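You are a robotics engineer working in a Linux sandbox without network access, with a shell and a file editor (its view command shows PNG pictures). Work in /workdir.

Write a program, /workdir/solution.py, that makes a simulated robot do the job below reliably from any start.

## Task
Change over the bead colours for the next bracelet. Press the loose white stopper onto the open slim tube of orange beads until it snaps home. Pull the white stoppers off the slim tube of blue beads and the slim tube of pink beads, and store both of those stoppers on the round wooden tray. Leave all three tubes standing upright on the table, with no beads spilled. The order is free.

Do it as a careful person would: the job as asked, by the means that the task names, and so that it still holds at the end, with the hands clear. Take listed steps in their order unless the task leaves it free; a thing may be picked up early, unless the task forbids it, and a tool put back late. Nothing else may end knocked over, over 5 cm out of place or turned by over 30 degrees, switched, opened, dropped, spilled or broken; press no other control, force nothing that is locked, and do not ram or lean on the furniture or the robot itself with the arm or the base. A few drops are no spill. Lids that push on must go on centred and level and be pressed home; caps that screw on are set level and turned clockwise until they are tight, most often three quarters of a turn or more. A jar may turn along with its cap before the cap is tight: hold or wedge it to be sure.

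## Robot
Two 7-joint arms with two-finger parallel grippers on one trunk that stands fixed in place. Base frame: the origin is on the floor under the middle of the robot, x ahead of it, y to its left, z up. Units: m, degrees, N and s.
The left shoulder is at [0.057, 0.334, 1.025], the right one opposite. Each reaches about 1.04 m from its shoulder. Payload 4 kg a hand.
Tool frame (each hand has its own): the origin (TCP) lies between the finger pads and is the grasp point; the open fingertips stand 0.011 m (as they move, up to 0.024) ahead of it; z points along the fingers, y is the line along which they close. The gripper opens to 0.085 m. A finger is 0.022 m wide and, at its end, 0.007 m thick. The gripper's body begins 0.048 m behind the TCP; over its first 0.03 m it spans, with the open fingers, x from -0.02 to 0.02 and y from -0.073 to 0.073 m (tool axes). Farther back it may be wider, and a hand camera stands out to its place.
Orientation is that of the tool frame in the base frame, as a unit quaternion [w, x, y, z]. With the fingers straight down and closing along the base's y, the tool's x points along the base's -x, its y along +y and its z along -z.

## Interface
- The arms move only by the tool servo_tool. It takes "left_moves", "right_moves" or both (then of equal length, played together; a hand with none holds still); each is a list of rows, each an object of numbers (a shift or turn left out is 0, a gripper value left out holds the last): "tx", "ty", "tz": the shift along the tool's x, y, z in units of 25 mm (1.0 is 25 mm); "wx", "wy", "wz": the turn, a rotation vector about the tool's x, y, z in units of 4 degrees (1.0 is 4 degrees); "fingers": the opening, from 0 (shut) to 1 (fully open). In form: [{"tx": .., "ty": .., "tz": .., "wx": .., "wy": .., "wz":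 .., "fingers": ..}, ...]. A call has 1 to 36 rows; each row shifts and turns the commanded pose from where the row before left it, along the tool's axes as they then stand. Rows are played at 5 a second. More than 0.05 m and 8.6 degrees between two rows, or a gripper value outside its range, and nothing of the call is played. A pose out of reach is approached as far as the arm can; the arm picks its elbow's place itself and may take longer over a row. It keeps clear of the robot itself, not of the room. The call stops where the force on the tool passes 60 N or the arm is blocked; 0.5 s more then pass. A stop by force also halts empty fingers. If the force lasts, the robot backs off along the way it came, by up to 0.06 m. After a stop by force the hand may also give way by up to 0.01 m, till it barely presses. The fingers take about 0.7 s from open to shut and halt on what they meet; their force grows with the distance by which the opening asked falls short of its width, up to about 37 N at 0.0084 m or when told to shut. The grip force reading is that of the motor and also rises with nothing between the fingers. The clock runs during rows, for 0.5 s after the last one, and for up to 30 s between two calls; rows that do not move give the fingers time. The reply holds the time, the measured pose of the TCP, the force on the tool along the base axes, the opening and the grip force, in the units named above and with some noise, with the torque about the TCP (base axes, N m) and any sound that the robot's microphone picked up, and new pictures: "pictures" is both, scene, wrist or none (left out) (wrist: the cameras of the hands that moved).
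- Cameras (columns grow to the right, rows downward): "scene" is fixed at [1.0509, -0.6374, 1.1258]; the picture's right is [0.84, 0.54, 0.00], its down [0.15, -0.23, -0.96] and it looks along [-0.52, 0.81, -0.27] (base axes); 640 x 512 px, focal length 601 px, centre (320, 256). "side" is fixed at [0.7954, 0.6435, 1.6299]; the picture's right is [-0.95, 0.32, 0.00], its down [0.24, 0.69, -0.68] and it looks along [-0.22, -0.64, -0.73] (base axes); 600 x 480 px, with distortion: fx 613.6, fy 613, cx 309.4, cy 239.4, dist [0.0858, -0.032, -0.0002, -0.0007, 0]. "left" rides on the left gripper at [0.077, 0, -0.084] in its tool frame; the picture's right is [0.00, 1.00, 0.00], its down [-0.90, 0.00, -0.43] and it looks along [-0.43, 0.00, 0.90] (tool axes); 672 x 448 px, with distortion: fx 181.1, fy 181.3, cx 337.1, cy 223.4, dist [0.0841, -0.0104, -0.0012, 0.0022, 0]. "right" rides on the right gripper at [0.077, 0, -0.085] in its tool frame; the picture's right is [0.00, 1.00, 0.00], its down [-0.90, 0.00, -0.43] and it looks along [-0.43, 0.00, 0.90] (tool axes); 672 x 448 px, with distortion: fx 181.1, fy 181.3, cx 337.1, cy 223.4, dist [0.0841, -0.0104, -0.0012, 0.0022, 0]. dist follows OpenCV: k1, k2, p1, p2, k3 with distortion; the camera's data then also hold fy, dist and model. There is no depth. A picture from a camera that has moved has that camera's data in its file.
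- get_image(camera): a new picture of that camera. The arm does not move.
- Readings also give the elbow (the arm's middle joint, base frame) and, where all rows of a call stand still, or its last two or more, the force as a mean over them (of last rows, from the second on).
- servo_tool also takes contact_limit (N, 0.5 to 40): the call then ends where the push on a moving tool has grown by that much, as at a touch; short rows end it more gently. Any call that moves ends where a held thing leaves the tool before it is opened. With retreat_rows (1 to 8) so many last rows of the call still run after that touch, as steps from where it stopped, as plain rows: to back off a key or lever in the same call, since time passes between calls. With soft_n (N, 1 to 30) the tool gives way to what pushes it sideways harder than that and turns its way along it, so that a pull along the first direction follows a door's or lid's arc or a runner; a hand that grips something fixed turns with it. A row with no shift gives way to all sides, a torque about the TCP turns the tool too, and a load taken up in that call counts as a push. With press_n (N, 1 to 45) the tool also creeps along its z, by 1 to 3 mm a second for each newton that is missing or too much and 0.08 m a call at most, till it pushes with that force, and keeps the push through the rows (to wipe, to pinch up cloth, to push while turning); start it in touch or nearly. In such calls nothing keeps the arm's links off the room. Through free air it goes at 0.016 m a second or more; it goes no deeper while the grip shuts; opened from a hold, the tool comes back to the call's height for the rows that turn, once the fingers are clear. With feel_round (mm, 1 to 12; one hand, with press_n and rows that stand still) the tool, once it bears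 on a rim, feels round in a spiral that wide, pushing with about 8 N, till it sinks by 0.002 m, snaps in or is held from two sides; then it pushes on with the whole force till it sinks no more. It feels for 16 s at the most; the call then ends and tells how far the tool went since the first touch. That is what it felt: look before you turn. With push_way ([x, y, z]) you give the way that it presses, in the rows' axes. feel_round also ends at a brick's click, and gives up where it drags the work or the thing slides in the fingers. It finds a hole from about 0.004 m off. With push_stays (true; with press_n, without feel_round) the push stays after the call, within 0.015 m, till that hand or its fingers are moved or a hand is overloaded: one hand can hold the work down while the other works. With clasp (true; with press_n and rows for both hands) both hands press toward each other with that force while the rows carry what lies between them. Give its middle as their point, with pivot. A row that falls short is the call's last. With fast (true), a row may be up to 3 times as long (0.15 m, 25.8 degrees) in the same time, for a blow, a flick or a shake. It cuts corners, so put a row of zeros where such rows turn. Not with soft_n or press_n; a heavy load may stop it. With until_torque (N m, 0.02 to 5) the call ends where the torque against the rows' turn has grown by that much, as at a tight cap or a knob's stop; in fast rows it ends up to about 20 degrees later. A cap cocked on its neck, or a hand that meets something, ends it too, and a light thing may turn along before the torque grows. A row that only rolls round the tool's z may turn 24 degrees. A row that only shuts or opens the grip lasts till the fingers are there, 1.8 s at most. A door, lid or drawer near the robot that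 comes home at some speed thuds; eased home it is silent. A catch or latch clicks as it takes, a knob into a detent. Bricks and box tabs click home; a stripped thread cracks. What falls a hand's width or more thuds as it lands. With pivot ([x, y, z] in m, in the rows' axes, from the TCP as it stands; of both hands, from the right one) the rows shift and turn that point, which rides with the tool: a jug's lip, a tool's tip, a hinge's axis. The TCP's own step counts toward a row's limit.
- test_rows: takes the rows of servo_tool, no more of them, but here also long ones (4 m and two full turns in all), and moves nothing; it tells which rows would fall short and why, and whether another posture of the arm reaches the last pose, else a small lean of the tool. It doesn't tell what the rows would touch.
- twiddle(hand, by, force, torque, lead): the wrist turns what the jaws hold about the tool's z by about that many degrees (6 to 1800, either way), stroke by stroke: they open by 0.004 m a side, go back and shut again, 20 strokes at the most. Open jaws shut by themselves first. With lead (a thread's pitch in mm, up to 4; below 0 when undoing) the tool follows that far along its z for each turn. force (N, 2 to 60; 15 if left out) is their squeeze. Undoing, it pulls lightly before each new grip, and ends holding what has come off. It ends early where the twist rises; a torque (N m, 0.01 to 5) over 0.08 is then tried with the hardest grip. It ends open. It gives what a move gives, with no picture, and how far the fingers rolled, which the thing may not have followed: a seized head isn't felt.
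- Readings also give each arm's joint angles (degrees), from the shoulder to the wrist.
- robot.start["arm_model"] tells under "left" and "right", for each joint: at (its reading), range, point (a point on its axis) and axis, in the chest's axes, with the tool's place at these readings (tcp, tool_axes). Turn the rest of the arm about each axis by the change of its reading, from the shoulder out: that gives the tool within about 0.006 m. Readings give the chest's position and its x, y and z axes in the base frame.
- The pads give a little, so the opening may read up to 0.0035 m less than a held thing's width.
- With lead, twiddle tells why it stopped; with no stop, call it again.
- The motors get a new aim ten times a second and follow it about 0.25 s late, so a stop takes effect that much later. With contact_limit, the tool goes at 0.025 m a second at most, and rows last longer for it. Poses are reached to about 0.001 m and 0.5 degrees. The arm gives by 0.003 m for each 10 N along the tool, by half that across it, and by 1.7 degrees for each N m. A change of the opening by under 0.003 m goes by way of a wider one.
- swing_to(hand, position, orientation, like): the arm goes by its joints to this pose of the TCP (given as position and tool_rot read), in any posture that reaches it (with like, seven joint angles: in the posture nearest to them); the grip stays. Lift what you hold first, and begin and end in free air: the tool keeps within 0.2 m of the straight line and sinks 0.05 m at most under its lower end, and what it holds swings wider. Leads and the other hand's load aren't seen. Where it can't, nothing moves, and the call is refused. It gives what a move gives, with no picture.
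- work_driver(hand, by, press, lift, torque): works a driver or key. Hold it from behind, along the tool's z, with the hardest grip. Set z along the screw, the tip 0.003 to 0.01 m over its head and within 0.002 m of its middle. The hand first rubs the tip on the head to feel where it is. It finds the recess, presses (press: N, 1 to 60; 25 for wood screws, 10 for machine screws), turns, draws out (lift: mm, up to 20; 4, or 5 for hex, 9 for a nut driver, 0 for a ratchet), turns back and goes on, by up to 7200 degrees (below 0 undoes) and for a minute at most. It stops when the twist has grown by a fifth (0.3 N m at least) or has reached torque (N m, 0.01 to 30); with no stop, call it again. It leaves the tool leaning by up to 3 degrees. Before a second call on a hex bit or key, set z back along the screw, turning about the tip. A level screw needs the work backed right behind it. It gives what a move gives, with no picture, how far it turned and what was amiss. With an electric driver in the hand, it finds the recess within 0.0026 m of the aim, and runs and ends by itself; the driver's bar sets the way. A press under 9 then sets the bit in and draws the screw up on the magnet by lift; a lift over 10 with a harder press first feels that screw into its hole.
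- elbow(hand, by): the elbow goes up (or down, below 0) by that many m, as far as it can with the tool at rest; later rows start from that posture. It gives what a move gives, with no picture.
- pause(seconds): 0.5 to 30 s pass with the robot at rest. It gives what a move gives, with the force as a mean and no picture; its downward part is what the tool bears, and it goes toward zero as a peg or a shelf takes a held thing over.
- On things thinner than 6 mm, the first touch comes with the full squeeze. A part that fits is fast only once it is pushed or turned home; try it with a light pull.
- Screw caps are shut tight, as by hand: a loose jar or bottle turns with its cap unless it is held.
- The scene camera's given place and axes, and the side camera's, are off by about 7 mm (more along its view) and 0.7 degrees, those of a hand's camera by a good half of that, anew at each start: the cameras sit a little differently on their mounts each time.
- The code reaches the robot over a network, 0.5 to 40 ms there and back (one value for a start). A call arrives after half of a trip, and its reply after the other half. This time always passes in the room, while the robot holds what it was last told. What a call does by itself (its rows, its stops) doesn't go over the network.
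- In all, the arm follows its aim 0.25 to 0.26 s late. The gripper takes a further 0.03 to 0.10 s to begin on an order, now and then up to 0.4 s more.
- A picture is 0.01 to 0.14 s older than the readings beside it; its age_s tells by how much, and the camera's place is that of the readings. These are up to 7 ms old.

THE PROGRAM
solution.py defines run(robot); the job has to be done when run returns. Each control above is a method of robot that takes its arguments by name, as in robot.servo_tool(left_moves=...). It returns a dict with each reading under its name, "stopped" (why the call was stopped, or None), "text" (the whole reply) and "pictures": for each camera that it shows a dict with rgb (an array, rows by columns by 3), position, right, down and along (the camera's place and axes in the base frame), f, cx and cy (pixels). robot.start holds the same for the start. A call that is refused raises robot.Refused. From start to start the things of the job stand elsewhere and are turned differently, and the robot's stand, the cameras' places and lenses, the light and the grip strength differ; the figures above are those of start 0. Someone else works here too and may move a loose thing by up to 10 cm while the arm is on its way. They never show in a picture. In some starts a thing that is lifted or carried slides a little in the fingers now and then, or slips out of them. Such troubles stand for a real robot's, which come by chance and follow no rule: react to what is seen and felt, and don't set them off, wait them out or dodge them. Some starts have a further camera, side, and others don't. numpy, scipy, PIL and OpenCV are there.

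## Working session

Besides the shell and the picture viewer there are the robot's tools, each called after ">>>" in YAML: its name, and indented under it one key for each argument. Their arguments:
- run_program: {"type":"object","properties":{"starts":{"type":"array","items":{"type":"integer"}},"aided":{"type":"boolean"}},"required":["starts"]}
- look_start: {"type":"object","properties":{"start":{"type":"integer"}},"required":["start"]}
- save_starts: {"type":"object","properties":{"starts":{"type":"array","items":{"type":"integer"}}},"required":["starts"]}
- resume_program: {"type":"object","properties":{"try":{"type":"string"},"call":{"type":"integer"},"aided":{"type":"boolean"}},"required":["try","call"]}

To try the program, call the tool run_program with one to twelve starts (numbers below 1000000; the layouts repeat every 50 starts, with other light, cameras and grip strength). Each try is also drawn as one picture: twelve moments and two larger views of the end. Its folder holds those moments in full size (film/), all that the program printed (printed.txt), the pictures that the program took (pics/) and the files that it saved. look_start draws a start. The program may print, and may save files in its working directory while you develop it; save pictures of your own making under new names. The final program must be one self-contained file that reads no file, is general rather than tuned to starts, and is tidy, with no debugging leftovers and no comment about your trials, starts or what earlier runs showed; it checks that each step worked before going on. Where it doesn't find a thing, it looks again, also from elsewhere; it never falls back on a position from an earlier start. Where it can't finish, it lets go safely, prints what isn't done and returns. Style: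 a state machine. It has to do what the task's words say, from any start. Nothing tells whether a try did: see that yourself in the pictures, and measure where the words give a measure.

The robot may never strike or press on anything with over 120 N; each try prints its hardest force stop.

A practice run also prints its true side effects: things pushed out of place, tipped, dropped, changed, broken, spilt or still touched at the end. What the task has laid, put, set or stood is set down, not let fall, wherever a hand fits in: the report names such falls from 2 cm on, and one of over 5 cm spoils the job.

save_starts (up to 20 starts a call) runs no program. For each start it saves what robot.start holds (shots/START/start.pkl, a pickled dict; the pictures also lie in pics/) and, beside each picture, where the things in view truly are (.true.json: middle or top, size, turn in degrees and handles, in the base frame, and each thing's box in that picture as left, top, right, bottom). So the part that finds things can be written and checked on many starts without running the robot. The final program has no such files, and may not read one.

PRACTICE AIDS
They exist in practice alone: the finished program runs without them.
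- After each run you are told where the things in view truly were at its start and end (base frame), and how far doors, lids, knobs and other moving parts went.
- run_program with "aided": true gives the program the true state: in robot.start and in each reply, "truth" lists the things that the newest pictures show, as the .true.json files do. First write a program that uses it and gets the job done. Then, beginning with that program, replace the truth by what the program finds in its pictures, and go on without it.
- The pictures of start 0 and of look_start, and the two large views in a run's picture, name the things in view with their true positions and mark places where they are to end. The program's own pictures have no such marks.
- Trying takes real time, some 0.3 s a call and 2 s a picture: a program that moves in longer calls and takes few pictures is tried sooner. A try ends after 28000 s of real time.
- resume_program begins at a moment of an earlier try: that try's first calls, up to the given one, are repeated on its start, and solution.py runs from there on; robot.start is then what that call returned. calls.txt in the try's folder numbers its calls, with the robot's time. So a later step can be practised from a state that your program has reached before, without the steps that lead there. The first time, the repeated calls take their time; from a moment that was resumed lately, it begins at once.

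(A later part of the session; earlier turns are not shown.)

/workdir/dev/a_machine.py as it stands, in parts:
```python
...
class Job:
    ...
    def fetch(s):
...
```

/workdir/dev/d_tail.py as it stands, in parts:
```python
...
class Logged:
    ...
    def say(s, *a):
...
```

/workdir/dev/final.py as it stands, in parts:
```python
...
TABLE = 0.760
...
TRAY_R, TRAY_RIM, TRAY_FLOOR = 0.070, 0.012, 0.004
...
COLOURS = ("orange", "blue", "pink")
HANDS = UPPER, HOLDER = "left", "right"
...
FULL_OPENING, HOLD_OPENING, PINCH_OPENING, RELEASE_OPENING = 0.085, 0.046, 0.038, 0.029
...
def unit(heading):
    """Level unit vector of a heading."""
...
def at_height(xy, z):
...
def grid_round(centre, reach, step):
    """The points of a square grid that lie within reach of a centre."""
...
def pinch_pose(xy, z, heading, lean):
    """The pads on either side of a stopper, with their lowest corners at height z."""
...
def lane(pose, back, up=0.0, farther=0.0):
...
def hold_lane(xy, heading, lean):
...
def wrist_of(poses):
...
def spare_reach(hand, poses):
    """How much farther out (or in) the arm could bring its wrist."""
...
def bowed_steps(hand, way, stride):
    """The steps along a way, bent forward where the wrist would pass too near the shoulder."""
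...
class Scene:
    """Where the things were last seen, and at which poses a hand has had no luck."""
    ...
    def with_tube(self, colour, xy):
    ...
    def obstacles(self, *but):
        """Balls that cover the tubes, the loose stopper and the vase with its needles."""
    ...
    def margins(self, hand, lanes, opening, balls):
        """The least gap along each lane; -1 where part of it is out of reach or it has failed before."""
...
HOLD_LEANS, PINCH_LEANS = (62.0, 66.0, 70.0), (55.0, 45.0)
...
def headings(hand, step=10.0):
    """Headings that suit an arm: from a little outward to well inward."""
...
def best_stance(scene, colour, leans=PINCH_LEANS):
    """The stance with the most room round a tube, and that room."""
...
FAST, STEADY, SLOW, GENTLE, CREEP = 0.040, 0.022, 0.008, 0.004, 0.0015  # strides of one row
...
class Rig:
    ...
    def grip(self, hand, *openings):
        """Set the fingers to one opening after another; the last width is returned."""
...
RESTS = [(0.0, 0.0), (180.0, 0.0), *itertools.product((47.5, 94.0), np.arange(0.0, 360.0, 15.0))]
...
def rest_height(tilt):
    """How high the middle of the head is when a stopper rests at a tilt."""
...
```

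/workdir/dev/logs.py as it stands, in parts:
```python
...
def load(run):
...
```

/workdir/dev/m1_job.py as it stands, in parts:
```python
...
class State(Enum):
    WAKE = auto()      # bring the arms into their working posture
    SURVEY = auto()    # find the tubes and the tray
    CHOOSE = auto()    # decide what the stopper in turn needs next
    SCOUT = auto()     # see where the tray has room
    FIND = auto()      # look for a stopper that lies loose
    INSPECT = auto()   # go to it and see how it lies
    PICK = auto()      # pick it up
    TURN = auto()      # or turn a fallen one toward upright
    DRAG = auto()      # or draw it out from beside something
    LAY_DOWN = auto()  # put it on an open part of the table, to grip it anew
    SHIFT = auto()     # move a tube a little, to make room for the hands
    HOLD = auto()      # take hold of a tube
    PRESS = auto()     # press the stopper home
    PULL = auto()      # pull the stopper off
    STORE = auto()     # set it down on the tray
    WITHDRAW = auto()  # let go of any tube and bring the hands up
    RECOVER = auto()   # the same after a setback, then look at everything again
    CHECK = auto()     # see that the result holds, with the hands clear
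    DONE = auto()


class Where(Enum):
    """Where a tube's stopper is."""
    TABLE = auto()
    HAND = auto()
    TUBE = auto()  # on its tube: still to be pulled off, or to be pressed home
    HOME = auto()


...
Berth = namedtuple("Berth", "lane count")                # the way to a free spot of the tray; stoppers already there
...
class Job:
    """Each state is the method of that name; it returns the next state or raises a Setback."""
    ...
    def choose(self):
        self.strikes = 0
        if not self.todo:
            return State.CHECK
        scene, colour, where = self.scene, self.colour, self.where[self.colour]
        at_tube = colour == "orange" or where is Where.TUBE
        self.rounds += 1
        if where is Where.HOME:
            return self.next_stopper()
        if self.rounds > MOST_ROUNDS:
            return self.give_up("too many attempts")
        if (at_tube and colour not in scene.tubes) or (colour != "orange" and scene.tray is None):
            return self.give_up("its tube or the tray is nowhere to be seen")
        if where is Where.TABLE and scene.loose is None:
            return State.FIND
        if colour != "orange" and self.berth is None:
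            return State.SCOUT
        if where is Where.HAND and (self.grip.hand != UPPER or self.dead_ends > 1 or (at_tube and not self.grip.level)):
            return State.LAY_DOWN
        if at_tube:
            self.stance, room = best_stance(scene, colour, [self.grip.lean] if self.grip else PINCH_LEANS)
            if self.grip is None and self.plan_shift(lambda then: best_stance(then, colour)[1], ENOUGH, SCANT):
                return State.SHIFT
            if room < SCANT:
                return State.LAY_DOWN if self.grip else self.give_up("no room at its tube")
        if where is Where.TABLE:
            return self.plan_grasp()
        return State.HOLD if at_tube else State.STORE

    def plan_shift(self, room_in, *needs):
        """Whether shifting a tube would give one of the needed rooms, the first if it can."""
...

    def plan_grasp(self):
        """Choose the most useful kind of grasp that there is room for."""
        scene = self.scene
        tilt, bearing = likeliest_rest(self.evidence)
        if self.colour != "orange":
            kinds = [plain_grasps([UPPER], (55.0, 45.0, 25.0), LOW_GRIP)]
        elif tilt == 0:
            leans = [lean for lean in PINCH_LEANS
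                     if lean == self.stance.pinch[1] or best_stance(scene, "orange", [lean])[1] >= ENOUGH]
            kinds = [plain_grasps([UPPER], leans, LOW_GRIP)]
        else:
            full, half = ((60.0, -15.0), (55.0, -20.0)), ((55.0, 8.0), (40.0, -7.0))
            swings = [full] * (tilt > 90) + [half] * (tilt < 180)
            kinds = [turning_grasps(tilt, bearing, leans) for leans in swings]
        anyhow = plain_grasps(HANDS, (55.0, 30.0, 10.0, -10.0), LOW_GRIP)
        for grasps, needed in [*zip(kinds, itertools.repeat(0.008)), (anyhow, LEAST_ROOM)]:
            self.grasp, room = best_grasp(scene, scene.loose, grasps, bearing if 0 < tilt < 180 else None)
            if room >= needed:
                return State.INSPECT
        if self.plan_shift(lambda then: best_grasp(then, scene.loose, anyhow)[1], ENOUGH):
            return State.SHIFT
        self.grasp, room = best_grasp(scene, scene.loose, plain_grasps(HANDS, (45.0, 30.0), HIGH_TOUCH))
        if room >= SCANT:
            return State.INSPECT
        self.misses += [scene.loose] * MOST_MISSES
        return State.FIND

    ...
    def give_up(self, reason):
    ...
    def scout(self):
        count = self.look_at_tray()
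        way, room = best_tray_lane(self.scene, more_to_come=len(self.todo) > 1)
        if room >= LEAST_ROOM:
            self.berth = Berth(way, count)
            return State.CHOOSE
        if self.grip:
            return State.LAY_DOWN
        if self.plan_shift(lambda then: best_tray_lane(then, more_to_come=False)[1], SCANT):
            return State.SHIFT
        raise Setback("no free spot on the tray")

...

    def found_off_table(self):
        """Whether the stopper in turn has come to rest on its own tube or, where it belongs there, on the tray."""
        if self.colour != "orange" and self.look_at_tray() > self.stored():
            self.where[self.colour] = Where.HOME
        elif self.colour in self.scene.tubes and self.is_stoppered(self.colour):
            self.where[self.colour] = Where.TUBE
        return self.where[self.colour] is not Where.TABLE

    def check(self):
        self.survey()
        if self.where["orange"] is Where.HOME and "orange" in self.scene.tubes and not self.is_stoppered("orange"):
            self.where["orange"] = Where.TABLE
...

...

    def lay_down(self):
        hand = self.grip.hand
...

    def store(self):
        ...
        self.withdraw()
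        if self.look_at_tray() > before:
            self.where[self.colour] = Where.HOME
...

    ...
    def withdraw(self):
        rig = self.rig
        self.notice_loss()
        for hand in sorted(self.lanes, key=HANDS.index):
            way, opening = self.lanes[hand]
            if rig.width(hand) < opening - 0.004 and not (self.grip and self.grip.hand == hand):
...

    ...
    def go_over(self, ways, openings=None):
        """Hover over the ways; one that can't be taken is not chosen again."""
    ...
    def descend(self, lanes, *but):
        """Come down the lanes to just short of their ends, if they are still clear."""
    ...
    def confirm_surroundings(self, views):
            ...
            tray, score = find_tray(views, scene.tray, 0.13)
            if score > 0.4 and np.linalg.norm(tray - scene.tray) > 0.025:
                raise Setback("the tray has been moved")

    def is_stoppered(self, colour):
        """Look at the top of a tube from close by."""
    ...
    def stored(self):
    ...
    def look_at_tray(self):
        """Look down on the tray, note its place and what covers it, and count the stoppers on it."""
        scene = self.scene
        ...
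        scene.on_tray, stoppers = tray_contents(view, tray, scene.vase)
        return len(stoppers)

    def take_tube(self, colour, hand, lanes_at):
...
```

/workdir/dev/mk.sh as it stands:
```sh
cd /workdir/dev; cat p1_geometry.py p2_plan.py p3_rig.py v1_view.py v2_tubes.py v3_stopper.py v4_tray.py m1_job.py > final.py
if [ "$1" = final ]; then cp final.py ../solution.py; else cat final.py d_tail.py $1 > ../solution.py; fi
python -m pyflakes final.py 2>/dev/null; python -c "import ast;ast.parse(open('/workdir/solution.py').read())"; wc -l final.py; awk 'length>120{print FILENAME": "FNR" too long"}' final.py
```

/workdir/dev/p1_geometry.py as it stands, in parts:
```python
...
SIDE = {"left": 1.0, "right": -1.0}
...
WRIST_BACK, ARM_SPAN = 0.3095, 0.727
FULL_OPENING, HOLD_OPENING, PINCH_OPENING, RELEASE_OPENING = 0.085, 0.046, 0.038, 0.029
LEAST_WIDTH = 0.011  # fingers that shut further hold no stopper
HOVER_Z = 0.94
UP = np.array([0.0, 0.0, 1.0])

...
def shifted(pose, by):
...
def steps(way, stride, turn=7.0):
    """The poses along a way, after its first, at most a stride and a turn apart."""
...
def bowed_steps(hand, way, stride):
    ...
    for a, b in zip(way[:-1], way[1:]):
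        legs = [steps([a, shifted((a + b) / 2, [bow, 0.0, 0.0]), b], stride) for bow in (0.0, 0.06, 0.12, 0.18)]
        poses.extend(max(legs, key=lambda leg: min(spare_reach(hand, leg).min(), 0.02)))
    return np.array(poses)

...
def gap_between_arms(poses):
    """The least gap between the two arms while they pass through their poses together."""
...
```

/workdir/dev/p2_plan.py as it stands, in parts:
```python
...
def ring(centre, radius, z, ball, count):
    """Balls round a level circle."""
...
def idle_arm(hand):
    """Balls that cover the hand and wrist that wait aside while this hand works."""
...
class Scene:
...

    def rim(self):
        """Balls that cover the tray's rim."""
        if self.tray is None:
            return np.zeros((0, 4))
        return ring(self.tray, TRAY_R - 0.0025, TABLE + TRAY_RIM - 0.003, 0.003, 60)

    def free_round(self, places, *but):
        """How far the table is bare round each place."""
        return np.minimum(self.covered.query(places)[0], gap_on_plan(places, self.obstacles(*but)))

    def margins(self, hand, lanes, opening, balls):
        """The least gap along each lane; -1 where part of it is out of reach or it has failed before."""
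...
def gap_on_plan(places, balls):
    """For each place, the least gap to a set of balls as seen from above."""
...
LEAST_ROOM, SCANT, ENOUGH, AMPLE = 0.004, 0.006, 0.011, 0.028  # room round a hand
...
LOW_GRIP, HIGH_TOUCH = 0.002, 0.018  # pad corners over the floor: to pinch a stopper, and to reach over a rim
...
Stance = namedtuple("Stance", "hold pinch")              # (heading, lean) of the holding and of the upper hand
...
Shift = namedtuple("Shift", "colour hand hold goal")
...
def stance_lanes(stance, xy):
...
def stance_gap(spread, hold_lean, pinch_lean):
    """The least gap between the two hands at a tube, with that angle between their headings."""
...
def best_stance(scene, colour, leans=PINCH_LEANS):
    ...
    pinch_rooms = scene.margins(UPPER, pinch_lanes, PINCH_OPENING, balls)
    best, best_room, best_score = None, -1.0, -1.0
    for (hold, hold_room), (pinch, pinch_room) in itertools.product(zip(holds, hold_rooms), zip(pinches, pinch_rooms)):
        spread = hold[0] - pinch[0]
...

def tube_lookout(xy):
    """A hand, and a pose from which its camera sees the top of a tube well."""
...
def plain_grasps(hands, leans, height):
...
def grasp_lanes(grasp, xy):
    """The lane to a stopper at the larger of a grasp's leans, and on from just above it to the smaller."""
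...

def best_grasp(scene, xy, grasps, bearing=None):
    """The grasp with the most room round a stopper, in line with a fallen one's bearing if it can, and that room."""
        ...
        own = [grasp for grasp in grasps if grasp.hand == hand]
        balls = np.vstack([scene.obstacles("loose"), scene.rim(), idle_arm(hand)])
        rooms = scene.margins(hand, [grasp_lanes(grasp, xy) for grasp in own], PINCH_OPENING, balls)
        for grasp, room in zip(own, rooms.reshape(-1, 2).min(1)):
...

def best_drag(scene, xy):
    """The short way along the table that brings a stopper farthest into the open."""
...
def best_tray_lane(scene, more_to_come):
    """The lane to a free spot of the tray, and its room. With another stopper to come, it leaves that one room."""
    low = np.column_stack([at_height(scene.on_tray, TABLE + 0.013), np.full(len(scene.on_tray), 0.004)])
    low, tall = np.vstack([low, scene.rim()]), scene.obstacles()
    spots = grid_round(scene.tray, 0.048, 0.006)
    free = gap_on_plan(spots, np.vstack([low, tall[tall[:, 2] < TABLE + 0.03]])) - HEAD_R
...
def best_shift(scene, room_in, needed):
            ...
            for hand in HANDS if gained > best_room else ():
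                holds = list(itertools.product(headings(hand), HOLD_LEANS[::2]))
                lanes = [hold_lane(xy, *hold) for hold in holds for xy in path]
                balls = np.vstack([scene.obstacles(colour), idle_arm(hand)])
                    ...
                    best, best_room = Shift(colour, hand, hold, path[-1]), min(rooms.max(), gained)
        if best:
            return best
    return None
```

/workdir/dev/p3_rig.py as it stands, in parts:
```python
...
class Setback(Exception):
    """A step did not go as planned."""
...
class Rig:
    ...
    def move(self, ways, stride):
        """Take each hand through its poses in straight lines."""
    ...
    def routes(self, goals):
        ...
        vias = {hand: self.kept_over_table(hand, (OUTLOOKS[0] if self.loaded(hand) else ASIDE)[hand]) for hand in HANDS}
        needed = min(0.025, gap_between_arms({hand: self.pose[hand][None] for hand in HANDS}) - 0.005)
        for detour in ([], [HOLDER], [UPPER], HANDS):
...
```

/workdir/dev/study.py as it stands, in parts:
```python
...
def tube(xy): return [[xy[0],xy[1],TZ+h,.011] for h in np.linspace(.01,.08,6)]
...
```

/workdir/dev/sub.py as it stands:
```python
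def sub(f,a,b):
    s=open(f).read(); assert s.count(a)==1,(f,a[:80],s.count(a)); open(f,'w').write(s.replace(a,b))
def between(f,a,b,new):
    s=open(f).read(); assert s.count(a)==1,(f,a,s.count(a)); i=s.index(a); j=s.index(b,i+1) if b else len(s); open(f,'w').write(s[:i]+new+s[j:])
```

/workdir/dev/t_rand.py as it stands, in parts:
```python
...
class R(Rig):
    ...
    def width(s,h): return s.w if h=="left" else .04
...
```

View /workdir/dev/m2.png

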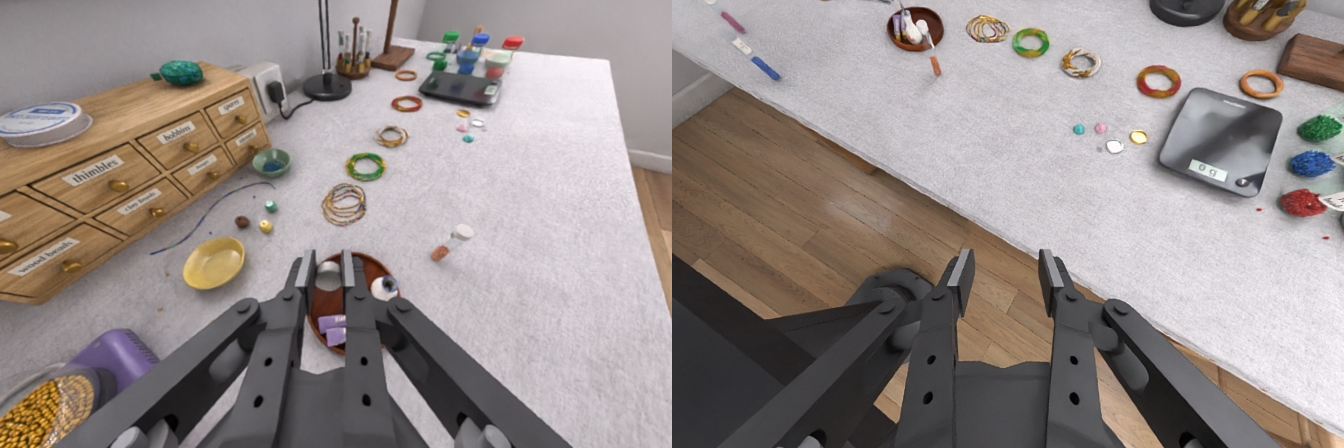

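```bash
cd /workdir/dev; export OMP_NUM_THREADS=1; cat > t_case.py <<'E'
import time
exec(open('/workdir/dev/final.py').read())
np.set_printoptions(precision=3,suppress=True,linewidth=200)
def make(tray,tubes):
    sc=Scene(); sc.tray=np.array(tray); sc.vase=sc.tray+[-.03,-.028]; sc.tubes={c:np.array(t) for c,t in zip(COLOURS,tubes)}; sc.loose=sc.tray+[-.214,-.151]
    sc.edge=sc.tray[0]-.36; sc.covered=cKDTree(np.vstack([grid_round(sc.tray,.07,.005),[[sc.edge,y] for y in np.arange(-.7,.7,.005)],[[sc.tray[0]+.06,y] for y in np.arange(-.7,.7,.005)]]))
    return sc
if __name__=='__main__':
  for sc in (make([.884,.081],[(.893,-.069),(.803,-.099),(.71,.323)]),make([.884,.081],[(.876,-.051),(.772,-.118),(.555,.314)])):
    print(best_stance(sc,'orange'))
    for hand in HANDS:
        holds=list(itertools.product(headings(hand),HOLD_LEANS))
        r=sc.margins(hand,[hold_lane(sc.tubes['orange'],*h) for h in holds],HOLD_OPENING,sc.obstacles('orange')).reshape(-1,3).max(1); print(hand,r)
    print('no blue',best_stance(sc.with_tube('blue',np.array([.55,-.3])),'orange'))
    for d in (.025,.045,.075,.11):
        print(d,np.array([best_stance(sc.with_tube('orange',sc.tubes['orange']+d*w),'orange')[1] for w in unit(np.arange(0.,360,30))[:,:2]]))
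  a={'left': np.array([0.697,0.184,0.94,-50.,42.]),'right':np.array([0.46,-0.45,0.99,30.,42.])}; b={'left':np.array([0.506,0.059,0.94,-90.,55.]),'right':np.array([0.413,0.013,0.94,20.,70.])}
  p=bowed_steps('right',[a['right'],b['right']],FAST); print(spare_reach('right',p)); print(wrist_of(p)[[0,len(p)//2,-1]])
E
python t_case.py
```

```text
(None, -1.0)
left [-1.    -1.    -1.    -0.024 -0.023 -0.023 -0.018 -0.007 -0.019 -0.021 -0.031 -1.    -1.    -1.    -1.   ]
right [-1.    -0.007 -0.018 -0.023 -0.023 -0.024 -0.024 -0.024 -0.022 -0.024 -0.014 -1.    -1.    -1.    -1.   ]
no blue (Stance(hold=(np.float64(60.0), 70.0), pinch=(np.float64(-40.0), 45.0)), np.float64(0.007843030782605532))
0.025 [-1.    -1.    -1.    -1.    -1.    -1.    -1.    -1.    -1.     0.004  0.007  0.005]
0.045 [-1.    -1.    -1.    -1.    -1.    -1.    -1.    -1.     0.009  0.019  0.019 -1.   ]
0.075 [-1.    -1.    -1.    -1.    -1.    -1.    -1.    -1.     0.015  0.013 -1.    -1.   ]
0.11 [-1.    -1.    -1.    -1.    -1.    -1.    -1.    -1.     0.021  0.01  -1.    -1.   ]
(None, -1.0)
left [-1.    -1.    -1.    -0.015 -0.01   0.007  0.01  -0.003 -0.016 -0.023 -0.027 -1.    -1.    -1.    -1.   ]
right [-1.    -0.003  0.01   0.007 -0.01  -0.015 -0.017 -0.03  -0.026 -0.013 -0.017 -0.002 -1.    -1.    -1.   ]
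no blue (None, -1.0)
0.025 [-1.    -1.    -1.    -1.    -1.    -1.    -1.    -1.    -1.     0.006  0.001  0.005]
0.045 [-1.    -1.    -1.    -1.    -1.    -1.    -1.    -1.    -1.     0.015  0.004  0.003]
0.075 [-1.    -1.    -1.    -1.    -1.    -1.    -1.    -1.    -1.     0.02   0.019 -1.   ]
0.11 [-1.    -1.    -1.    -1.    -1.     0.007  0.006 -1.     0.01   0.02  -1.    -1.   ]
[ 0.106  0.095  0.087  0.082  0.081  0.082  0.087  0.095  0.064  0.036  0.014 -0.003 -0.011 -0.012 -0.004  0.011]
[[ 0.293 -0.526  1.21 ]
 [ 0.353 -0.298  1.127]
 [ 0.14  -0.086  1.046]]
```

```bash
cd /workdir/dev; export OMP_NUM_THREADS=1; python - <<'E'
from sub import *
sub('p1_geometry.py','''        legs = [steps([a, shifted((a + b) / 2, [bow, 0.0, 0.0]), b], stride) for bow in (0.0, 0.06, 0.12, 0.18)]
''','''        legs = [steps([a, shifted(a + share * (b - a), [bow, 0.0, 0.0]), b], stride)
                for bow in (0.0, 0.06, 0.12, 0.18) for share in (0.5, 0.25, 0.75)]
''')
between('p2_plan.py','    best, best_room, best_score = None, -1.0, -1.0\n    for (hold, hold_room)','def tube_lookout','''    options = []
    for (hold, hold_room), (pinch, pinch_room) in itertools.product(zip(holds, hold_rooms), zip(pinches, pinch_rooms)):
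        spread = hold[0] - pinch[0]
        if min(hold_room, pinch_room) > 0 and 100 <= spread <= 170:
            room = min(hold_room, pinch_room, 3 * stance_gap(spread, hold[1], pinch[1]) - 0.010)
            strain = abs(spread - 130) + max(abs(hold[0]), abs(pinch[0]))
            score = min(room, 0.020) + 0.1 * (min(hold_room, 0.05) + min(pinch_room, 0.05)) - 0.00003 * strain
            options.append((score, Stance(hold, pinch), room))
    for _, stance, room in sorted(options, reverse=True):
        if gap_between_arms({hand: way[:1] for hand, way in stance_lanes(stance, xy).items()}) > ARMS_APART:
            return stance, room
    return None, -1.0


def best_hold(scene, colour, hand, path):
    """The heading and lean with the most room for one hand to take a tube along a path, and that room."""
    holds = list(itertools.product(headings(hand), HOLD_LEANS[::2]))
    balls = np.vstack([scene.obstacles(colour), idle_arm(hand)])
    rooms = scene.margins(hand, [hold_lane(xy, *hold) for hold in holds for xy in path], HOLD_OPENING, balls)
    rooms = rooms.reshape(len(holds), -1).min(1)
    strain = np.abs(np.array(holds)[:, 0] + 40 * SIDE[hand])
    return holds[(np.minimum(rooms, AMPLE) - 0.00003 * strain).argmax()], rooms.max()


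def room_to_hold(scene, colour):
    return max(best_hold(scene, colour, hand, [scene.tubes[colour]])[1] for hand in HANDS)


''')
between('p2_plan.py','                holds = list(itertools.product(headings(hand), HOLD_LEANS[::2]))\n                lanes =','        if best:\n','''                hold, room = best_hold(scene, colour, hand, path)
                if min(room, gained) > best_room:
                    best, best_room = Shift(colour, hand, hold, path[-1]), min(room, gained)
''')
sub('p1_geometry.py','HOVER_Z = 0.94\n','HOVER_Z, ARMS_APART = 0.94, 0.025\n')
sub('p3_rig.py','needed = min(0.025, gap','needed = min(ARMS_APART, gap')
sub('m1_job.py','''            if room < SCANT:
                return State.LAY_DOWN if self.grip else self.give_up("no room at its tube")
''','''            if room < SCANT:
                return State.LAY_DOWN if self.grip else self.clear_way()
''')
sub('m1_job.py','''    def plan_grasp(self):''','''    def clear_way(self):
        """No one shift gives room at the tube in turn: first make room for a hand to move that tube itself."""
        if self.plan_shift(lambda then: room_to_hold(then, self.colour), 2 * ENOUGH, ENOUGH):
            return State.SHIFT
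        return self.give_up("no room at its tube")

    def plan_grasp(self):''')
sub('m1_job.py','''            if score > 0.4 and np.linalg.norm(tray - scene.tray) > 0.025:
                raise Setback("the tray has been moved")''','''            if score > 0.4 and np.linalg.norm(tray - scene.tray) > 0.035:
                raise Setback("the tray has been moved")''')
E
bash mk.sh; cat > t_case2.py <<'E'
from t_case import *
for sc in (make([.884,.081],[(.893,-.069),(.803,-.099),(.71,.323)]),make([.884,.081],[(.876,-.051),(.772,-.118),(.555,.314)])):
    job=Job.__new__(Job); job.scene=sc; job.todo=list(COLOURS); job.where={"orange":Where.TABLE,"blue":Where.TUBE,"pink":Where.TUBE}; job.rounds=job.strikes=job.dead_ends=0; job.grip=job.berth=None; job.misses=[]; job.evidence=np.eye(len(RESTS))[0]
    for _ in range(5):
        t=time.time(); s=job.choose(); print(s,job.move,round(time.time()-t,1))
        if s is not State.SHIFT: break
        sc.tubes[job.move.colour]=job.move.goal
import json
gs=[]
for k,l in json.load(open('layouts.json')).items():
    sc=make(l['tray'][:2],[l['tubes'][c[0]] for c in COLOURS])
    for c in COLOURS:
        st,r=best_stance(sc,c)
        if st: gs.append(gap_between_arms({h:w[:1] for h,w in stance_lanes(st,sc.tubes[c]).items()}))
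print(np.sort(gs)[:20],len(gs))
E
python t_case2.py
```

```text
1619 final.py
State.SHIFT Shift(colour='blue', hand='left', hold=(np.float64(-40.0), 62.0), goal=array([ 0.764, -0.077])) 6.3
State.SHIFT Shift(colour='orange', hand='right', hold=(np.float64(60.0), 62.0), goal=array([ 0.881, -0.091])) 0.7
State.INSPECT None 0.1
State.SHIFT Shift(colour='blue', hand='left', hold=(np.float64(-60.0), 62.0), goal=array([ 0.772, -0.163])) 5.6
State.SHIFT Shift(colour='orange', hand='left', hold=(np.float64(-10.0), 62.0), goal=array([ 0.766, -0.051])) 2.1
State.INSPECT None 0.1
[0.03  0.03  0.031 0.031 0.031 0.031 0.031 0.031 0.037 0.037 0.037 0.037 0.037 0.039 0.039 0.039 0.039 0.039 0.039 0.039] 116
```

```bash
cd /workdir/dev; export OMP_NUM_THREADS=1; python - <<'E'
import glob,re,json,numpy as np
LAY=json.load(open('layouts.json')); n=0
for f in sorted(glob.glob('/workdir/runs/*/notes.txt')):
    run=f.split('/')[-2]; lay=LAY.get(str(int(run.split('start')[1])%50)); t=open(f).read()
    if not lay or ' wake ' not in t or run[:3] in('013','014','015','018'): continue
    m=re.search(r'find -> CHOOSE \[\s*(\S+)\s+(\S+?)\s*\]',t); m2=re.search(r'inspect -> \w+ \[\s*(\S+)\s+(\S+?)\s*\]',t)
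    if not m: continue
    n+=1; e=np.array(lay['tray'][:2])+[-.214,-.151]
    for k in (m,m2):
        if k:
            p=np.array([float(k.group(1)),float(k.group(2))])
            if np.linalg.norm(p-e)>.012: print(run,p,e)
print(n)
E
cat v3_stopper.py
```

```text
79


# ------------------------------------------------------------------ finding a stopper

RESTS = [(0.0, 0.0), (180.0, 0.0), *itertools.product((47.5, 94.0), np.arange(0.0, 360.0, 15.0))]
CELL, WINDOW = 0.0007, 24  # a patch round a stopper: its cells' size, and their number from middle to edge


def rest_height(tilt):
    """How high the middle of the head is when a stopper rests at a tilt."""
    cos, sin = math.cos(math.radians(tilt)), math.sin(math.radians(tilt))
    return max((HEAD_H / 2 + PLUG_H) * cos + PLUG_R * sin, HEAD_H / 2 * abs(cos) + HEAD_R * sin)


def facing(view, points):
    """Unit vectors across, up and along the lines of sight to points."""
    along = points - view.position
    along /= np.linalg.norm(along, axis=-1, keepdims=True)
    across = np.cross(along, UP + 1e-3)
    across /= np.linalg.norm(across, axis=-1, keepdims=True)
    return across, np.cross(across, along), along


def round_about(view, image, points, radius, count=8):
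    """An image's values on a circle round each point, as the camera faces it."""
    across, upward, _ = facing(view, points)
    circle = radius * unit(np.linspace(0, 360, count, endpoint=False))[:, :2]
    return pick(image, view.project(points[:, None] + circle @ np.stack([across, upward], 1)))


def pale(view):
    """Where a picture shows something as light and colourless as the table or a stopper."""
    return ((view.grey > 0.5) & (np.ptp(view.rgb, axis=2) < 0.1)).astype(np.float32)


def warm_spots(view, points, tubes):
    """How much warmer and lighter than the table round it each point is, as white plastic is; NaN if hidden."""
    warmth = view.rgb[..., 0] - view.rgb[..., 2] + 0.08 * view.grey
    plain = cv2.erode(pale(view), np.ones((3, 3)))
    around = round_about(view, np.dstack([warmth * plain, plain]), points, 0.018, 12).mean(1)
    within = round_about(view, np.dstack([warmth, plain, view.grey]), points, 0.004, 4)
    spots = within[..., 0].mean(1) - around[:, 0] / (around[:, 1] + 1e-6)
    spots *= (within[..., 1].min(1) > 0.9) * np.clip(2 * around[:, 1] - 0.5, 0, 1)
    hidden = within[..., 2].min(1) < 0.45
    for xy in tubes:
        for top in at_height(xy, TABLE) + np.linspace(0.01, 0.085, 6)[:, None] * UP:
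            hidden |= rod_distance(top[None], view.position[None], points)[:, 0] < 0.017
    return np.where(hidden, np.nan, spots)


def stopper_sightings(views, scene):
    """The few places on the table that stand out most like a stopper, with their strengths."""
    places = grid_round(np.array([scene.edge + 0.15, 0.0]), 0.54, 0.003)
    places = places[places[:, 0] > scene.edge]
    if scene.tray is not None:
        places = places[np.linalg.norm(places - scene.tray, axis=1) > TRAY_R + 0.003]
    spots = np.array([warm_spots(view, at_height(places, TABLE + 0.009), scene.tubes.values()) for view in views])
    seen = np.isfinite(spots)
    weakest = np.where(seen, spots, 1).min(0)
    strength = (weakest + np.nansum(spots, 0) / len(views)) / 2 * seen.any(0)
    sightings = []
    while strength.max() > 0.012 and len(sightings) < 6:
        best = strength.argmax()
        sightings.append((places[best], strength[best]))
        strength[np.linalg.norm(places - places[best], axis=1) < 0.025] = 0
    return sightings


def cast(origins, ray, axis, radius, low, high):
    """Where parallel rays enter a cylinder (infinity if they miss it), and its normals there."""
    height, rise = origins @ axis, ray @ axis + 1e-9
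    radial, sweep = origins - height[..., None] * axis, ray - rise * axis
    middle = -(radial @ sweep) / (sweep @ sweep + 1e-12)
    inside = radius ** 2 - ((radial + middle[..., None] * sweep) ** 2).sum(-1)
    half = np.sqrt(np.maximum(inside, 0) / (sweep @ sweep + 1e-12))
    first, last = np.sort([(low - height) / rise, (high - height) / rise], axis=0)
    entry = np.maximum(middle - half, first)
    normal = np.where((first > middle - half)[..., None], -np.sign(rise) * axis,
                      (radial + entry[..., None] * sweep) / radius)
    return np.where((inside > 0) & (entry < np.minimum(middle + half, last)), entry, np.inf), normal


def without_shading(patch):
    return patch - cv2.GaussianBlur(patch, (0, 0), 0.003 / CELL, borderType=cv2.BORDER_REPLICATE)


def stopper_layers(frame, tilt, bearing, blur):
    """Patches that add up to a stopper's look under any light, when its top leans by tilt toward a bearing."""
    across, upward, ray = frame
    line = np.arange(-2 * WINDOW - 0.5, 2 * WINDOW + 1) * CELL / 2
    origins = line[:, None, None] * upward + line[:, None] * across
    axis = UP * math.cos(math.radians(tilt)) + unit(np.float64(bearing)) * math.sin(math.radians(tilt))
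    head, head_normal = cast(origins, ray, axis, HEAD_R, -HEAD_H / 2, HEAD_H / 2)
    plug, plug_normal = cast(origins, ray, axis, PLUG_R, -HEAD_H / 2 - PLUG_H, 0.0)
    body = np.isfinite(np.minimum(head, plug))
    points = origins + np.where(body, np.minimum(head, plug), 0)[..., None] * ray
    normal = np.where((head < plug)[..., None], head_normal, plug_normal)
    height = points @ axis
    nook = np.hypot(np.linalg.norm(points - height[..., None] * axis, axis=-1) - PLUG_R, height + HEAD_H / 2)
    flat = origins @ np.column_stack([across, upward]) / HEAD_R
    lit = np.dstack([body, normal, np.exp(-(nook / 0.002) ** 2), flat])
    shadow = np.exp(-(flat ** 2).sum(-1, keepdims=True) / 2.5) * np.dstack([~body, flat])
    layers = np.dstack([lit * body[..., None], shadow * ~body[..., None]]).astype(np.float32)
    layers = layers.reshape(2 * WINDOW + 1, 2, 2 * WINDOW + 1, 2, -1).mean((1, 3))
    return without_shading(cv2.GaussianBlur(layers, (0, 0), blur / CELL))


def match_stopper(view, xy, reach, rests=RESTS):
    """For each way of resting: how well it explains the picture within reach of a place, and where."""
    centre = np.append(xy, TABLE + 0.008)
    frame = across, upward, _ = facing(view, centre)
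    slack = round(reach / CELL)
    line = np.arange(-WINDOW - slack, WINDOW + slack + 1) * CELL
    pixels = view.project(centre + line[:, None, None] * upward + line[:, None] * across)
    pixel = CELL * len(line) / math.sqrt(1 + abs(np.linalg.det(pixels[[-1, 0], [0, -1]] - pixels[0, 0])))
    patch = pick(view.rgb, pixels)
    foreign = (patch.max(2) < 0.42) | (np.ptp(patch, axis=2) > 0.17)
    foreign = ndimage.binary_dilation(foreign, iterations=min(math.ceil(1.5 * pixel / CELL), WINDOW))
    if foreign.mean() > 0.7:
        return np.zeros(len(rests)), np.tile(xy, (len(rests), 1))
    nearest = ndimage.distance_transform_edt(foreign, return_distances=False, return_indices=True)
    disc = np.hypot(*np.mgrid[-WINDOW:WINDOW + 1, -WINDOW:WINDOW + 1]) <= WINDOW - 2
    windows = sliding_window_view(without_shading(patch.mean(2)[tuple(nearest)]), disc.shape)[..., disc]
    energy = disc.sum() * (windows.var(-1) + 0.005 ** 2)
    fits, places = [], []
    for tilt, bearing in rests:
        layers = stopper_layers(frame, tilt, bearing, 0.7 * pixel)[disc]
        layers -= layers.mean(0)
        gram = layers.T @ layers + 0.05 * np.eye(layers.shape[1], dtype=np.float32)
        explained = ((windows @ (layers @ np.linalg.inv(np.linalg.cholesky(gram)).T)) ** 2).sum(-1) / energy
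        peak = np.array(np.unravel_index(explained.argmax(), explained.shape))
        sight = centre + CELL * (peak - slack) @ [upward, across] - view.position
        places.append((view.position + sight * (TABLE + rest_height(tilt) - view.position[2]) / sight[2])[:2])
        fits.append(-math.log(1 - explained.max()))
    return np.array(fits), np.array(places)


def likeliest_rest(evidence):
    """The tilt and bearing that the summed matches speak for."""
    tilts, bearings = np.array(RESTS).T
    tilt = float(tilts[evidence.argmax()])
    x, y, _ = (np.exp(4 * (evidence - evidence.max())) * (tilts == tilt)) @ unit(bearings)
    return tilt, math.degrees(math.atan2(y, x))
```

```bash
cd /workdir/dev; export OMP_NUM_THREADS=1; grep -n "rim()\|look_at_tray\|stored()" *_*.py | grep -v "^t_\|^h_\|^a_"; python - <<'E'
from sub import *
between('p2_plan.py','    def rim(self):','    def free_round','''    def rim(self):
        """Balls that cover the tray's rim."""
        if self.tray is None:
            return np.zeros((0, 4))
        return ring(self.tray, TRAY_R - 0.0025, TABLE + TRAY_RIM - 0.003, 0.003, 60)

    def clutter(self):
        """Balls that cover what lies on the tray."""
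        return np.column_stack([at_height(self.on_tray, TABLE + 0.013), np.full(len(self.on_tray), 0.004)])

''')
sub('p2_plan.py','''    low = np.column_stack([at_height(scene.on_tray, TABLE + 0.013), np.full(len(scene.on_tray), 0.004)])
    low, tall = np.vstack([low, scene.rim()]), scene.obstacles()
''','''    low, tall = np.vstack([scene.clutter(), scene.rim()]), scene.obstacles()
''')
sub('p2_plan.py','def best_grasp(scene, xy, grasps, bearing=None):','def best_grasp(scene, xy, grasps, bearing=None, clutter=()):')
sub('p2_plan.py','''scene.rim(), idle_arm(hand)])
        rooms = scene.margins(hand, [grasp_lanes''','''scene.rim(), idle_arm(hand), *clutter])
        rooms = scene.margins(hand, [grasp_lanes''')
sub('p2_plan.py','def best_drag(scene, xy):','''def best_fetch(scene, xy):
    """The hand and lane for taking a stopper off the tray, gripped as low as there is room for; or None."""
    offset = xy - scene.tray
    xy = scene.tray + offset * min(1.0, (TRAY_R - 0.020) / np.linalg.norm(offset))
    clutter = scene.clutter()[np.linalg.norm(scene.on_tray - xy, axis=1) > 0.019]
    for height in (TRAY_FLOOR + LOW_GRIP, TRAY_RIM - 0.002, TRAY_RIM + 0.002):
        grasp, room = best_grasp(scene, xy, plain_grasps(HANDS, (55.0, 40.0, 25.0), height), clutter=clutter)
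        if room > 0.002:
            return grasp.hand, grasp_lanes(grasp, xy)[0]
    return None


def best_drag(scene, xy):''')
sub('m1_job.py','''    LAY_DOWN = auto()''','''    FETCH = auto()     # take the orange tube's stopper off the tray, if it has fallen there
    LAY_DOWN = auto()''')
sub('m1_job.py','''        count = self.look_at_tray()
''','''        count = len(self.look_at_tray())
''')
sub('m1_job.py','if self.look_at_tray() > before:','if len(self.look_at_tray()) > before:')
sub('m1_job.py','''note its place and what covers it, and count the stoppers on it."""''','''note its place and what covers it, and return the places of the stoppers on it."""''')
sub('m1_job.py','        return len(stoppers)\n','        return stoppers\n')
between('m1_job.py','    def found_off_table(self):','    def check(self):','''    def found_off_table(self):
        """Whether the stopper in turn has come to rest on the tray or on its own tube."""
        if self.scene.tray is not None and len(self.look_at_tray()) > self.stored():
            self.where[self.colour] = Where.TRAY if self.colour == "orange" else Where.HOME
        elif self.colour in self.scene.tubes and self.is_stoppered(self.colour):
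            self.where[self.colour] = Where.TUBE
        return self.where[self.colour] is not Where.TABLE

''')
sub('m1_job.py','''    HOME = auto()
''','''    TRAY = auto()  # on the tray, where it does not belong
    HOME = auto()
''')
sub('m1_job.py','''        if where is Where.TABLE and scene.loose is None:
''','''        if where is Where.TRAY:
            return State.FETCH
        if where is Where.TABLE and scene.loose is None:
''')
sub('m1_job.py','''    def lay_down(self):''','''    def fetch(self):
        self.where[self.colour] = Where.TABLE
        for xy in self.look_at_tray():
            plan = best_fetch(self.scene, xy)
            if plan:
                hand, way = plan
                self.go_over({hand: way}, {hand: PINCH_OPENING})
                self.descend({hand: (way, PINCH_OPENING)})
                self.pinch(hand, way[2], np.append(xy, TABLE + TRAY_FLOOR + rest_height(0)), level=False)
                self.where[self.colour] = Where.HAND
                return State.WITHDRAW
        return self.give_up("it can't be taken off the tray")

    def lay_down(self):''')
E
bash mk.sh; cat > t_fetch.py <<'E'
from t_case import *
sc=make([.834,.031],[(.7,-.15),(.6,.1),(.62,.25)]); sc.loose=None
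glue=np.array([sc.tray+np.array(a)+(np.array(b)-a)*t+e*np.array([-.66,.75]) for a,b in (((-.058,.008),(.004,.062)),((-.041,.002),(.02,.056))) for t in np.linspace(0,1,15) for e in (-.005,0,.005)])
for x in np.arange(.05,-.051,-.0125):
    row=''
    for y in np.arange(.05,-.051,-.0125):
        xy=sc.tray+[x,y+1e-4]
        if np.hypot(x,y)>.056: row+='      '; continue
        if np.linalg.norm(glue-xy,axis=1).min()<.01 or np.linalg.norm(sc.vase-xy)<.027: row+='  ##  '; continue
        sc.on_tray=np.vstack([glue,grid_round(xy,.011,.003)]); p=best_fetch(sc,xy)
        row+=' %s%2.0f  '%(p[0][0],1e3*(p[1][2,2]-pinch_pose((0,0),TABLE,0,p[1][2,4])[2]))+' ' if p else '  --  '
    print(row)
E
time python t_fetch.py; cat h_drop.py
```

```text
m1_job.py:203:        count = self.look_at_tray()
m1_job.py:236:        if self.colour != "orange" and self.look_at_tray() > self.stored():
m1_job.py:334:        if self.look_at_tray() > before:
m1_job.py:478:    def look_at_tray(self):
p2_plan.py:185:        balls = np.vstack([scene.obstacles("loose"), scene.rim(), idle_arm(hand)])
p2_plan.py:201:        return np.minimum(scene.free_round(path, "loose"), gap_on_plan(path, scene.rim())).sum()
p2_plan.py:221:    low, tall = np.vstack([low, scene.rim()]), scene.obstacles()
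1651 final.py
             l14    l14     --    --    --              
       l14    l14    l14     --    --    --    --        
  ##   l14    l10    l 6     --    --    --    --    --  
  ##    ##   l14     --    --    --    --    --    --  
  ##    ##    ##    --    --    --    --    --    --  
  ##    ##    ##    ##    --    ##    ##    ##    --  
  ##    ##    ##    ##    ##    ##    ##    ##    ##  
        ##    ##    ##    ##    ##    ##    ##        
              ##    ##    ##    ##    ##              

def HOOK(job, robot):
    """development only: let the stopper fall on purpose, tilted"""
    rng = np.random.default_rng(int(abs(robot.start['left_position'][0]) * 1e4 + robot.start['pictures']['left']['rgb'].sum()) % 100000)
    left = {'orange': 1, 'blue': int(rng.random() < .6), 'pink': int(rng.random() < .3)}
    def wrap(name):
        f = getattr(job, name)
        def g():
            if job.grip and job.grip.hand == UPPER and left[job.colour]:
                left[job.colour] -= 1; rig = job.rig; robot.tag = 'hook'
                xy = np.array([job.scene.edge + rng.uniform(.1, .2), rng.uniform(-.15, .25)])
                lean = rng.choice([5., -15., -25.])
                rig.go_over({UPPER: np.array([[*xy, .92, -40., lean]])})
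                rig.grip(UPPER, .04, .04); rig.grip(UPPER, 0.0); robot.say('HOOK drop', xy, lean); robot.tag = ''
                raise Setback('test drop')
            return f()
        setattr(job, name, g)
    wrap('hold'); wrap('store')
real	0m11.210s
user	0m9.871s
sys	0m1.306s
```

```bash
cd /workdir/dev; export OMP_NUM_THREADS=1; cat > t_fetch2.py <<'E'
from t_case import *
import t_case
sc=make([.834,.031],[(.7,-.15),(.6,.1),(.62,.25)]); sc.loose=None
glue=np.array([sc.tray+np.array(a)+(np.array(b)-a)*t+e*np.array([-.66,.75]) for a,b in (((-.058,.008),(.004,.062)),((-.041,.002),(.02,.056))) for t in np.linspace(0,1,15) for e in (-.005,0,.005)])
def fetch(xy,op):
    o=xy-sc.tray; xy=sc.tray+o*min(1,.05/np.linalg.norm(o))
    cl=sc.clutter()[np.linalg.norm(sc.on_tray-xy,axis=1)>.019]; balls=np.vstack([sc.obstacles(),sc.rim(),cl])
    for h in (.006,.010,.014):
        best=(0.001,None)
        for hand in HANDS:
            opts=[(hd,ln,back) for hd in headings(hand) for ln in (70,62,55,45,30,15,0,-15) for back in (0,.06)]
            r=sc.margins(hand,[lane(pinch_pose(xy,TABLE+h,hd,ln),back,.025) for hd,ln,back in opts],op,balls)
            if r.max()>best[0]: best=(r.max(),'%s%02d/%4d/%3d'%(hand[0],h*1e3,*opts[r.argmax()][:2]))
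        if best[1]: return best[1]
for op in (.032,):
  for x in np.arange(.05,-.026,-.0125):
    row=''
    for y in np.arange(.05,-.051,-.0125):
        xy=sc.tray+[x,y+1e-4]
        if np.hypot(x,y)>.056: row+=' '*14; continue
        if np.linalg.norm(glue-xy,axis=1).min()<.01 or np.linalg.norm(sc.vase-xy)<.027: row+='      ##      '; continue
        sc.on_tray=np.vstack([glue,grid_round(xy,.011,.003)]); row+=' %12s '%(fetch(xy,op) or '--')
    print(row)
E
time python t_fetch2.py
```

```text
                             l14/ -40/ 45  l14/ -50/ 45  l14/ -60/ 45  l14/ -60/ 62            --                             
               l14/ -50/ 30  l14/ -40/ 45  l06/ -40/ 55  l06/ -50/ 55  l06/ -60/ 55  l14/ -70/ 62  r14/  60/ 70               
      ##       l14/ -50/ 45  l06/ -60/ 45  l06/ -50/ 45  l06/ -60/ 55  l06/ -70/ 55            --  r14/  70/ 70  r14/  60/ 70 
      ##            ##       l06/ -50/ 30  l06/ -50/ 45  l06/ -60/ 45            --            --            --            -- 
      ##            ##            ##       l10/ -40/ 45            --            --            --            --            -- 
      ##            ##            ##            ##                 --       ##            ##            ##                 -- 
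      ##            ##            ##            ##            ##            ##            ##            ##            ##      
real	0m18.802s
user	0m16.584s
sys	0m2.204s
```

```bash
cd /workdir/dev; export OMP_NUM_THREADS=1; python - <<'E'
from sub import *
sub('p2_plan.py','def best_grasp(scene, xy, grasps, bearing=None, clutter=()):','def best_grasp(scene, xy, grasps, bearing=None):')
sub('p2_plan.py',', idle_arm(hand), *clutter])',', idle_arm(hand)])')
between('p2_plan.py','def best_fetch(scene, xy):','def best_drag','''def best_fetch(scene, xy):
    """The hand and lane for taking a stopper off the tray, gripped as low as there is room for; or None."""
    offset = xy - scene.tray
    xy = scene.tray + offset * (TRAY_R - 0.020) / max(np.linalg.norm(offset), TRAY_R - 0.020)
    clutter = scene.clutter()[np.linalg.norm(scene.on_tray - xy, axis=1) > 0.019]
    balls = np.vstack([scene.obstacles(), scene.rim(), clutter])
    for height, hand in itertools.product((TRAY_FLOOR + LOW_GRIP, TRAY_RIM - 0.002, TRAY_RIM + 0.002), HANDS):
        lanes = [lane(pinch_pose(xy, TABLE + height, heading, lean), back, 0.025)
                 for heading in headings(hand) for lean in (70.0, 62.0, 55.0, 45.0, 30.0) for back in (0.0, 0.06)]
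        rooms = scene.margins(hand, lanes, FETCH_OPENING, balls)
        if rooms.max() > 0.002:
            return hand, lanes[rooms.argmax()]
    return None


''')
sub('p1_geometry.py','FULL_OPENING, HOLD_OPENING, PINCH_OPENING, RELEASE_OPENING = 0.085, 0.046, 0.038, 0.029','FULL_OPENING, HOLD_OPENING, PINCH_OPENING, FETCH_OPENING, RELEASE_OPENING = 0.085, 0.046, 0.038, 0.032, 0.029')
sub('m1_job.py','''                self.go_over({hand: way}, {hand: PINCH_OPENING})
                self.descend({hand: (way, PINCH_OPENING)})
                self.pinch''','''                self.go_over({hand: way}, {hand: FETCH_OPENING})
                self.descend({hand: (way, FETCH_OPENING)})
                self.pinch''')
sub('m1_job.py','''        rig = self.rig
        if rig.width(hand) < PINCH_OPENING - 0.003 or rig.width(hand) > PINCH_OPENING + 0.003:
            rig.grip(hand, PINCH_OPENING)
''','''        rig, (_, wide) = self.rig, self.lanes[hand]
        if abs(rig.width(hand) - wide) > 0.003:
            rig.grip(hand, wide)
''')
open('h_moved.py','w').write('''
def HOOK(job, robot):
    """development only: displace beliefs as if things had been moved; drop the orange's stopper on the tray"""
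    seed = int(abs(robot.start['left_position'][0]) * 1e4 + robot.start['pictures']['left']['rgb'].sum()) % 100000
    rng = np.random.default_rng(seed); sc = job.scene; rig = job.rig
    def off(): return rng.uniform(.015, .10) * unit(np.float64(rng.uniform(0, 360)))[:2]
    def clear(xy, but): return xy[0] > sc.edge + .02 and xy[0] < sc.tray[0] and gap_on_plan(xy[None], np.vstack([sc.obstacles(but), sc.rim()]))[0] > .04
    left = {'drop': 1, 'loose': 1, 'tube': rng.choice(COLOURS), 'tray': rng.choice(['blue', 'pink'])}
    survey, find, hold, store, scout = job.survey, job.find, job.hold, job.store, job.scout
    def find2():
        r = find()
        if sc.loose is not None and left.pop('loose', 0):
            for _ in range(50):
                d = off()
                if clear(sc.loose + d, 'loose'): sc.loose = sc.loose + d; robot.say('HOOK loose', d); print('loose', d); break
        return r
    def hold2():
        if job.grip and left.pop('drop', 0):
            robot.tag = 'hook'; job.look_at_tray(); way, _ = best_tray_lane(sc, False); rig.go_over({UPPER: way})
            rig.move({UPPER: [way[1] + [0, 0, rng.uniform(0, .01), 0, 0]]}, STEADY); rig.grip(UPPER, .03, .03); rig.grip(UPPER, 0.0); rig.move({UPPER: way[:1]}, STEADY); robot.tag = ''
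            raise Setback('test drop')
        if left.get('tube') == job.colour:
            del left['tube']
            for _ in range(50):
                d = off()
                if clear(sc.tubes[job.colour] + d, job.colour):
                    s, room = best_stance(sc.with_tube(job.colour, sc.tubes[job.colour] + d), job.colour, [job.stance.pinch[1]])
                    if room > .008: sc.tubes[job.colour] = sc.tubes[job.colour] + d; job.stance = s; robot.say('HOOK tube', d); print('tube', job.colour, d); break
        return hold()
    def store2():
        if left.get('tray') == job.colour:
            del left['tray']; d = off()
            for _ in range(50):
                if d[0] < .02 and spare_reach(UPPER, shifted(job.berth.lane, [*d, 0])).min() > 0: break
                d = off()
            sc.tray = sc.tray + d; sc.vase = sc.vase + d; sc.on_tray = sc.on_tray + d; job.berth = Berth(shifted(job.berth.lane, [*d, 0]), job.berth.count); robot.say('HOOK tray', d); print('tray', job.colour, d)
        return store()
    job.find, job.hold, job.store = find2, hold2, store2
''')
E
bash mk.sh h_moved.py; python t_fetch.py
```

```text
1654 final.py
             l14    l14    l14    l14     --              
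       l14    l14    l10    l 6    l 6    l14    r14         
  ##   l14    l10    l 6    l 6    l 6     --   r14    r14   
  ##    ##   l 6    l 6    l10     --    --    --    --  
  ##    ##    ##   l14     --    --    --    --    --  
  ##    ##    ##    ##    --    ##    ##    ##    --  
  ##    ##    ##    ##    ##    ##    ##    ##    ##  
        ##    ##    ##    ##    ##    ##    ##        
              ##    ##    ##    ##    ##              
```

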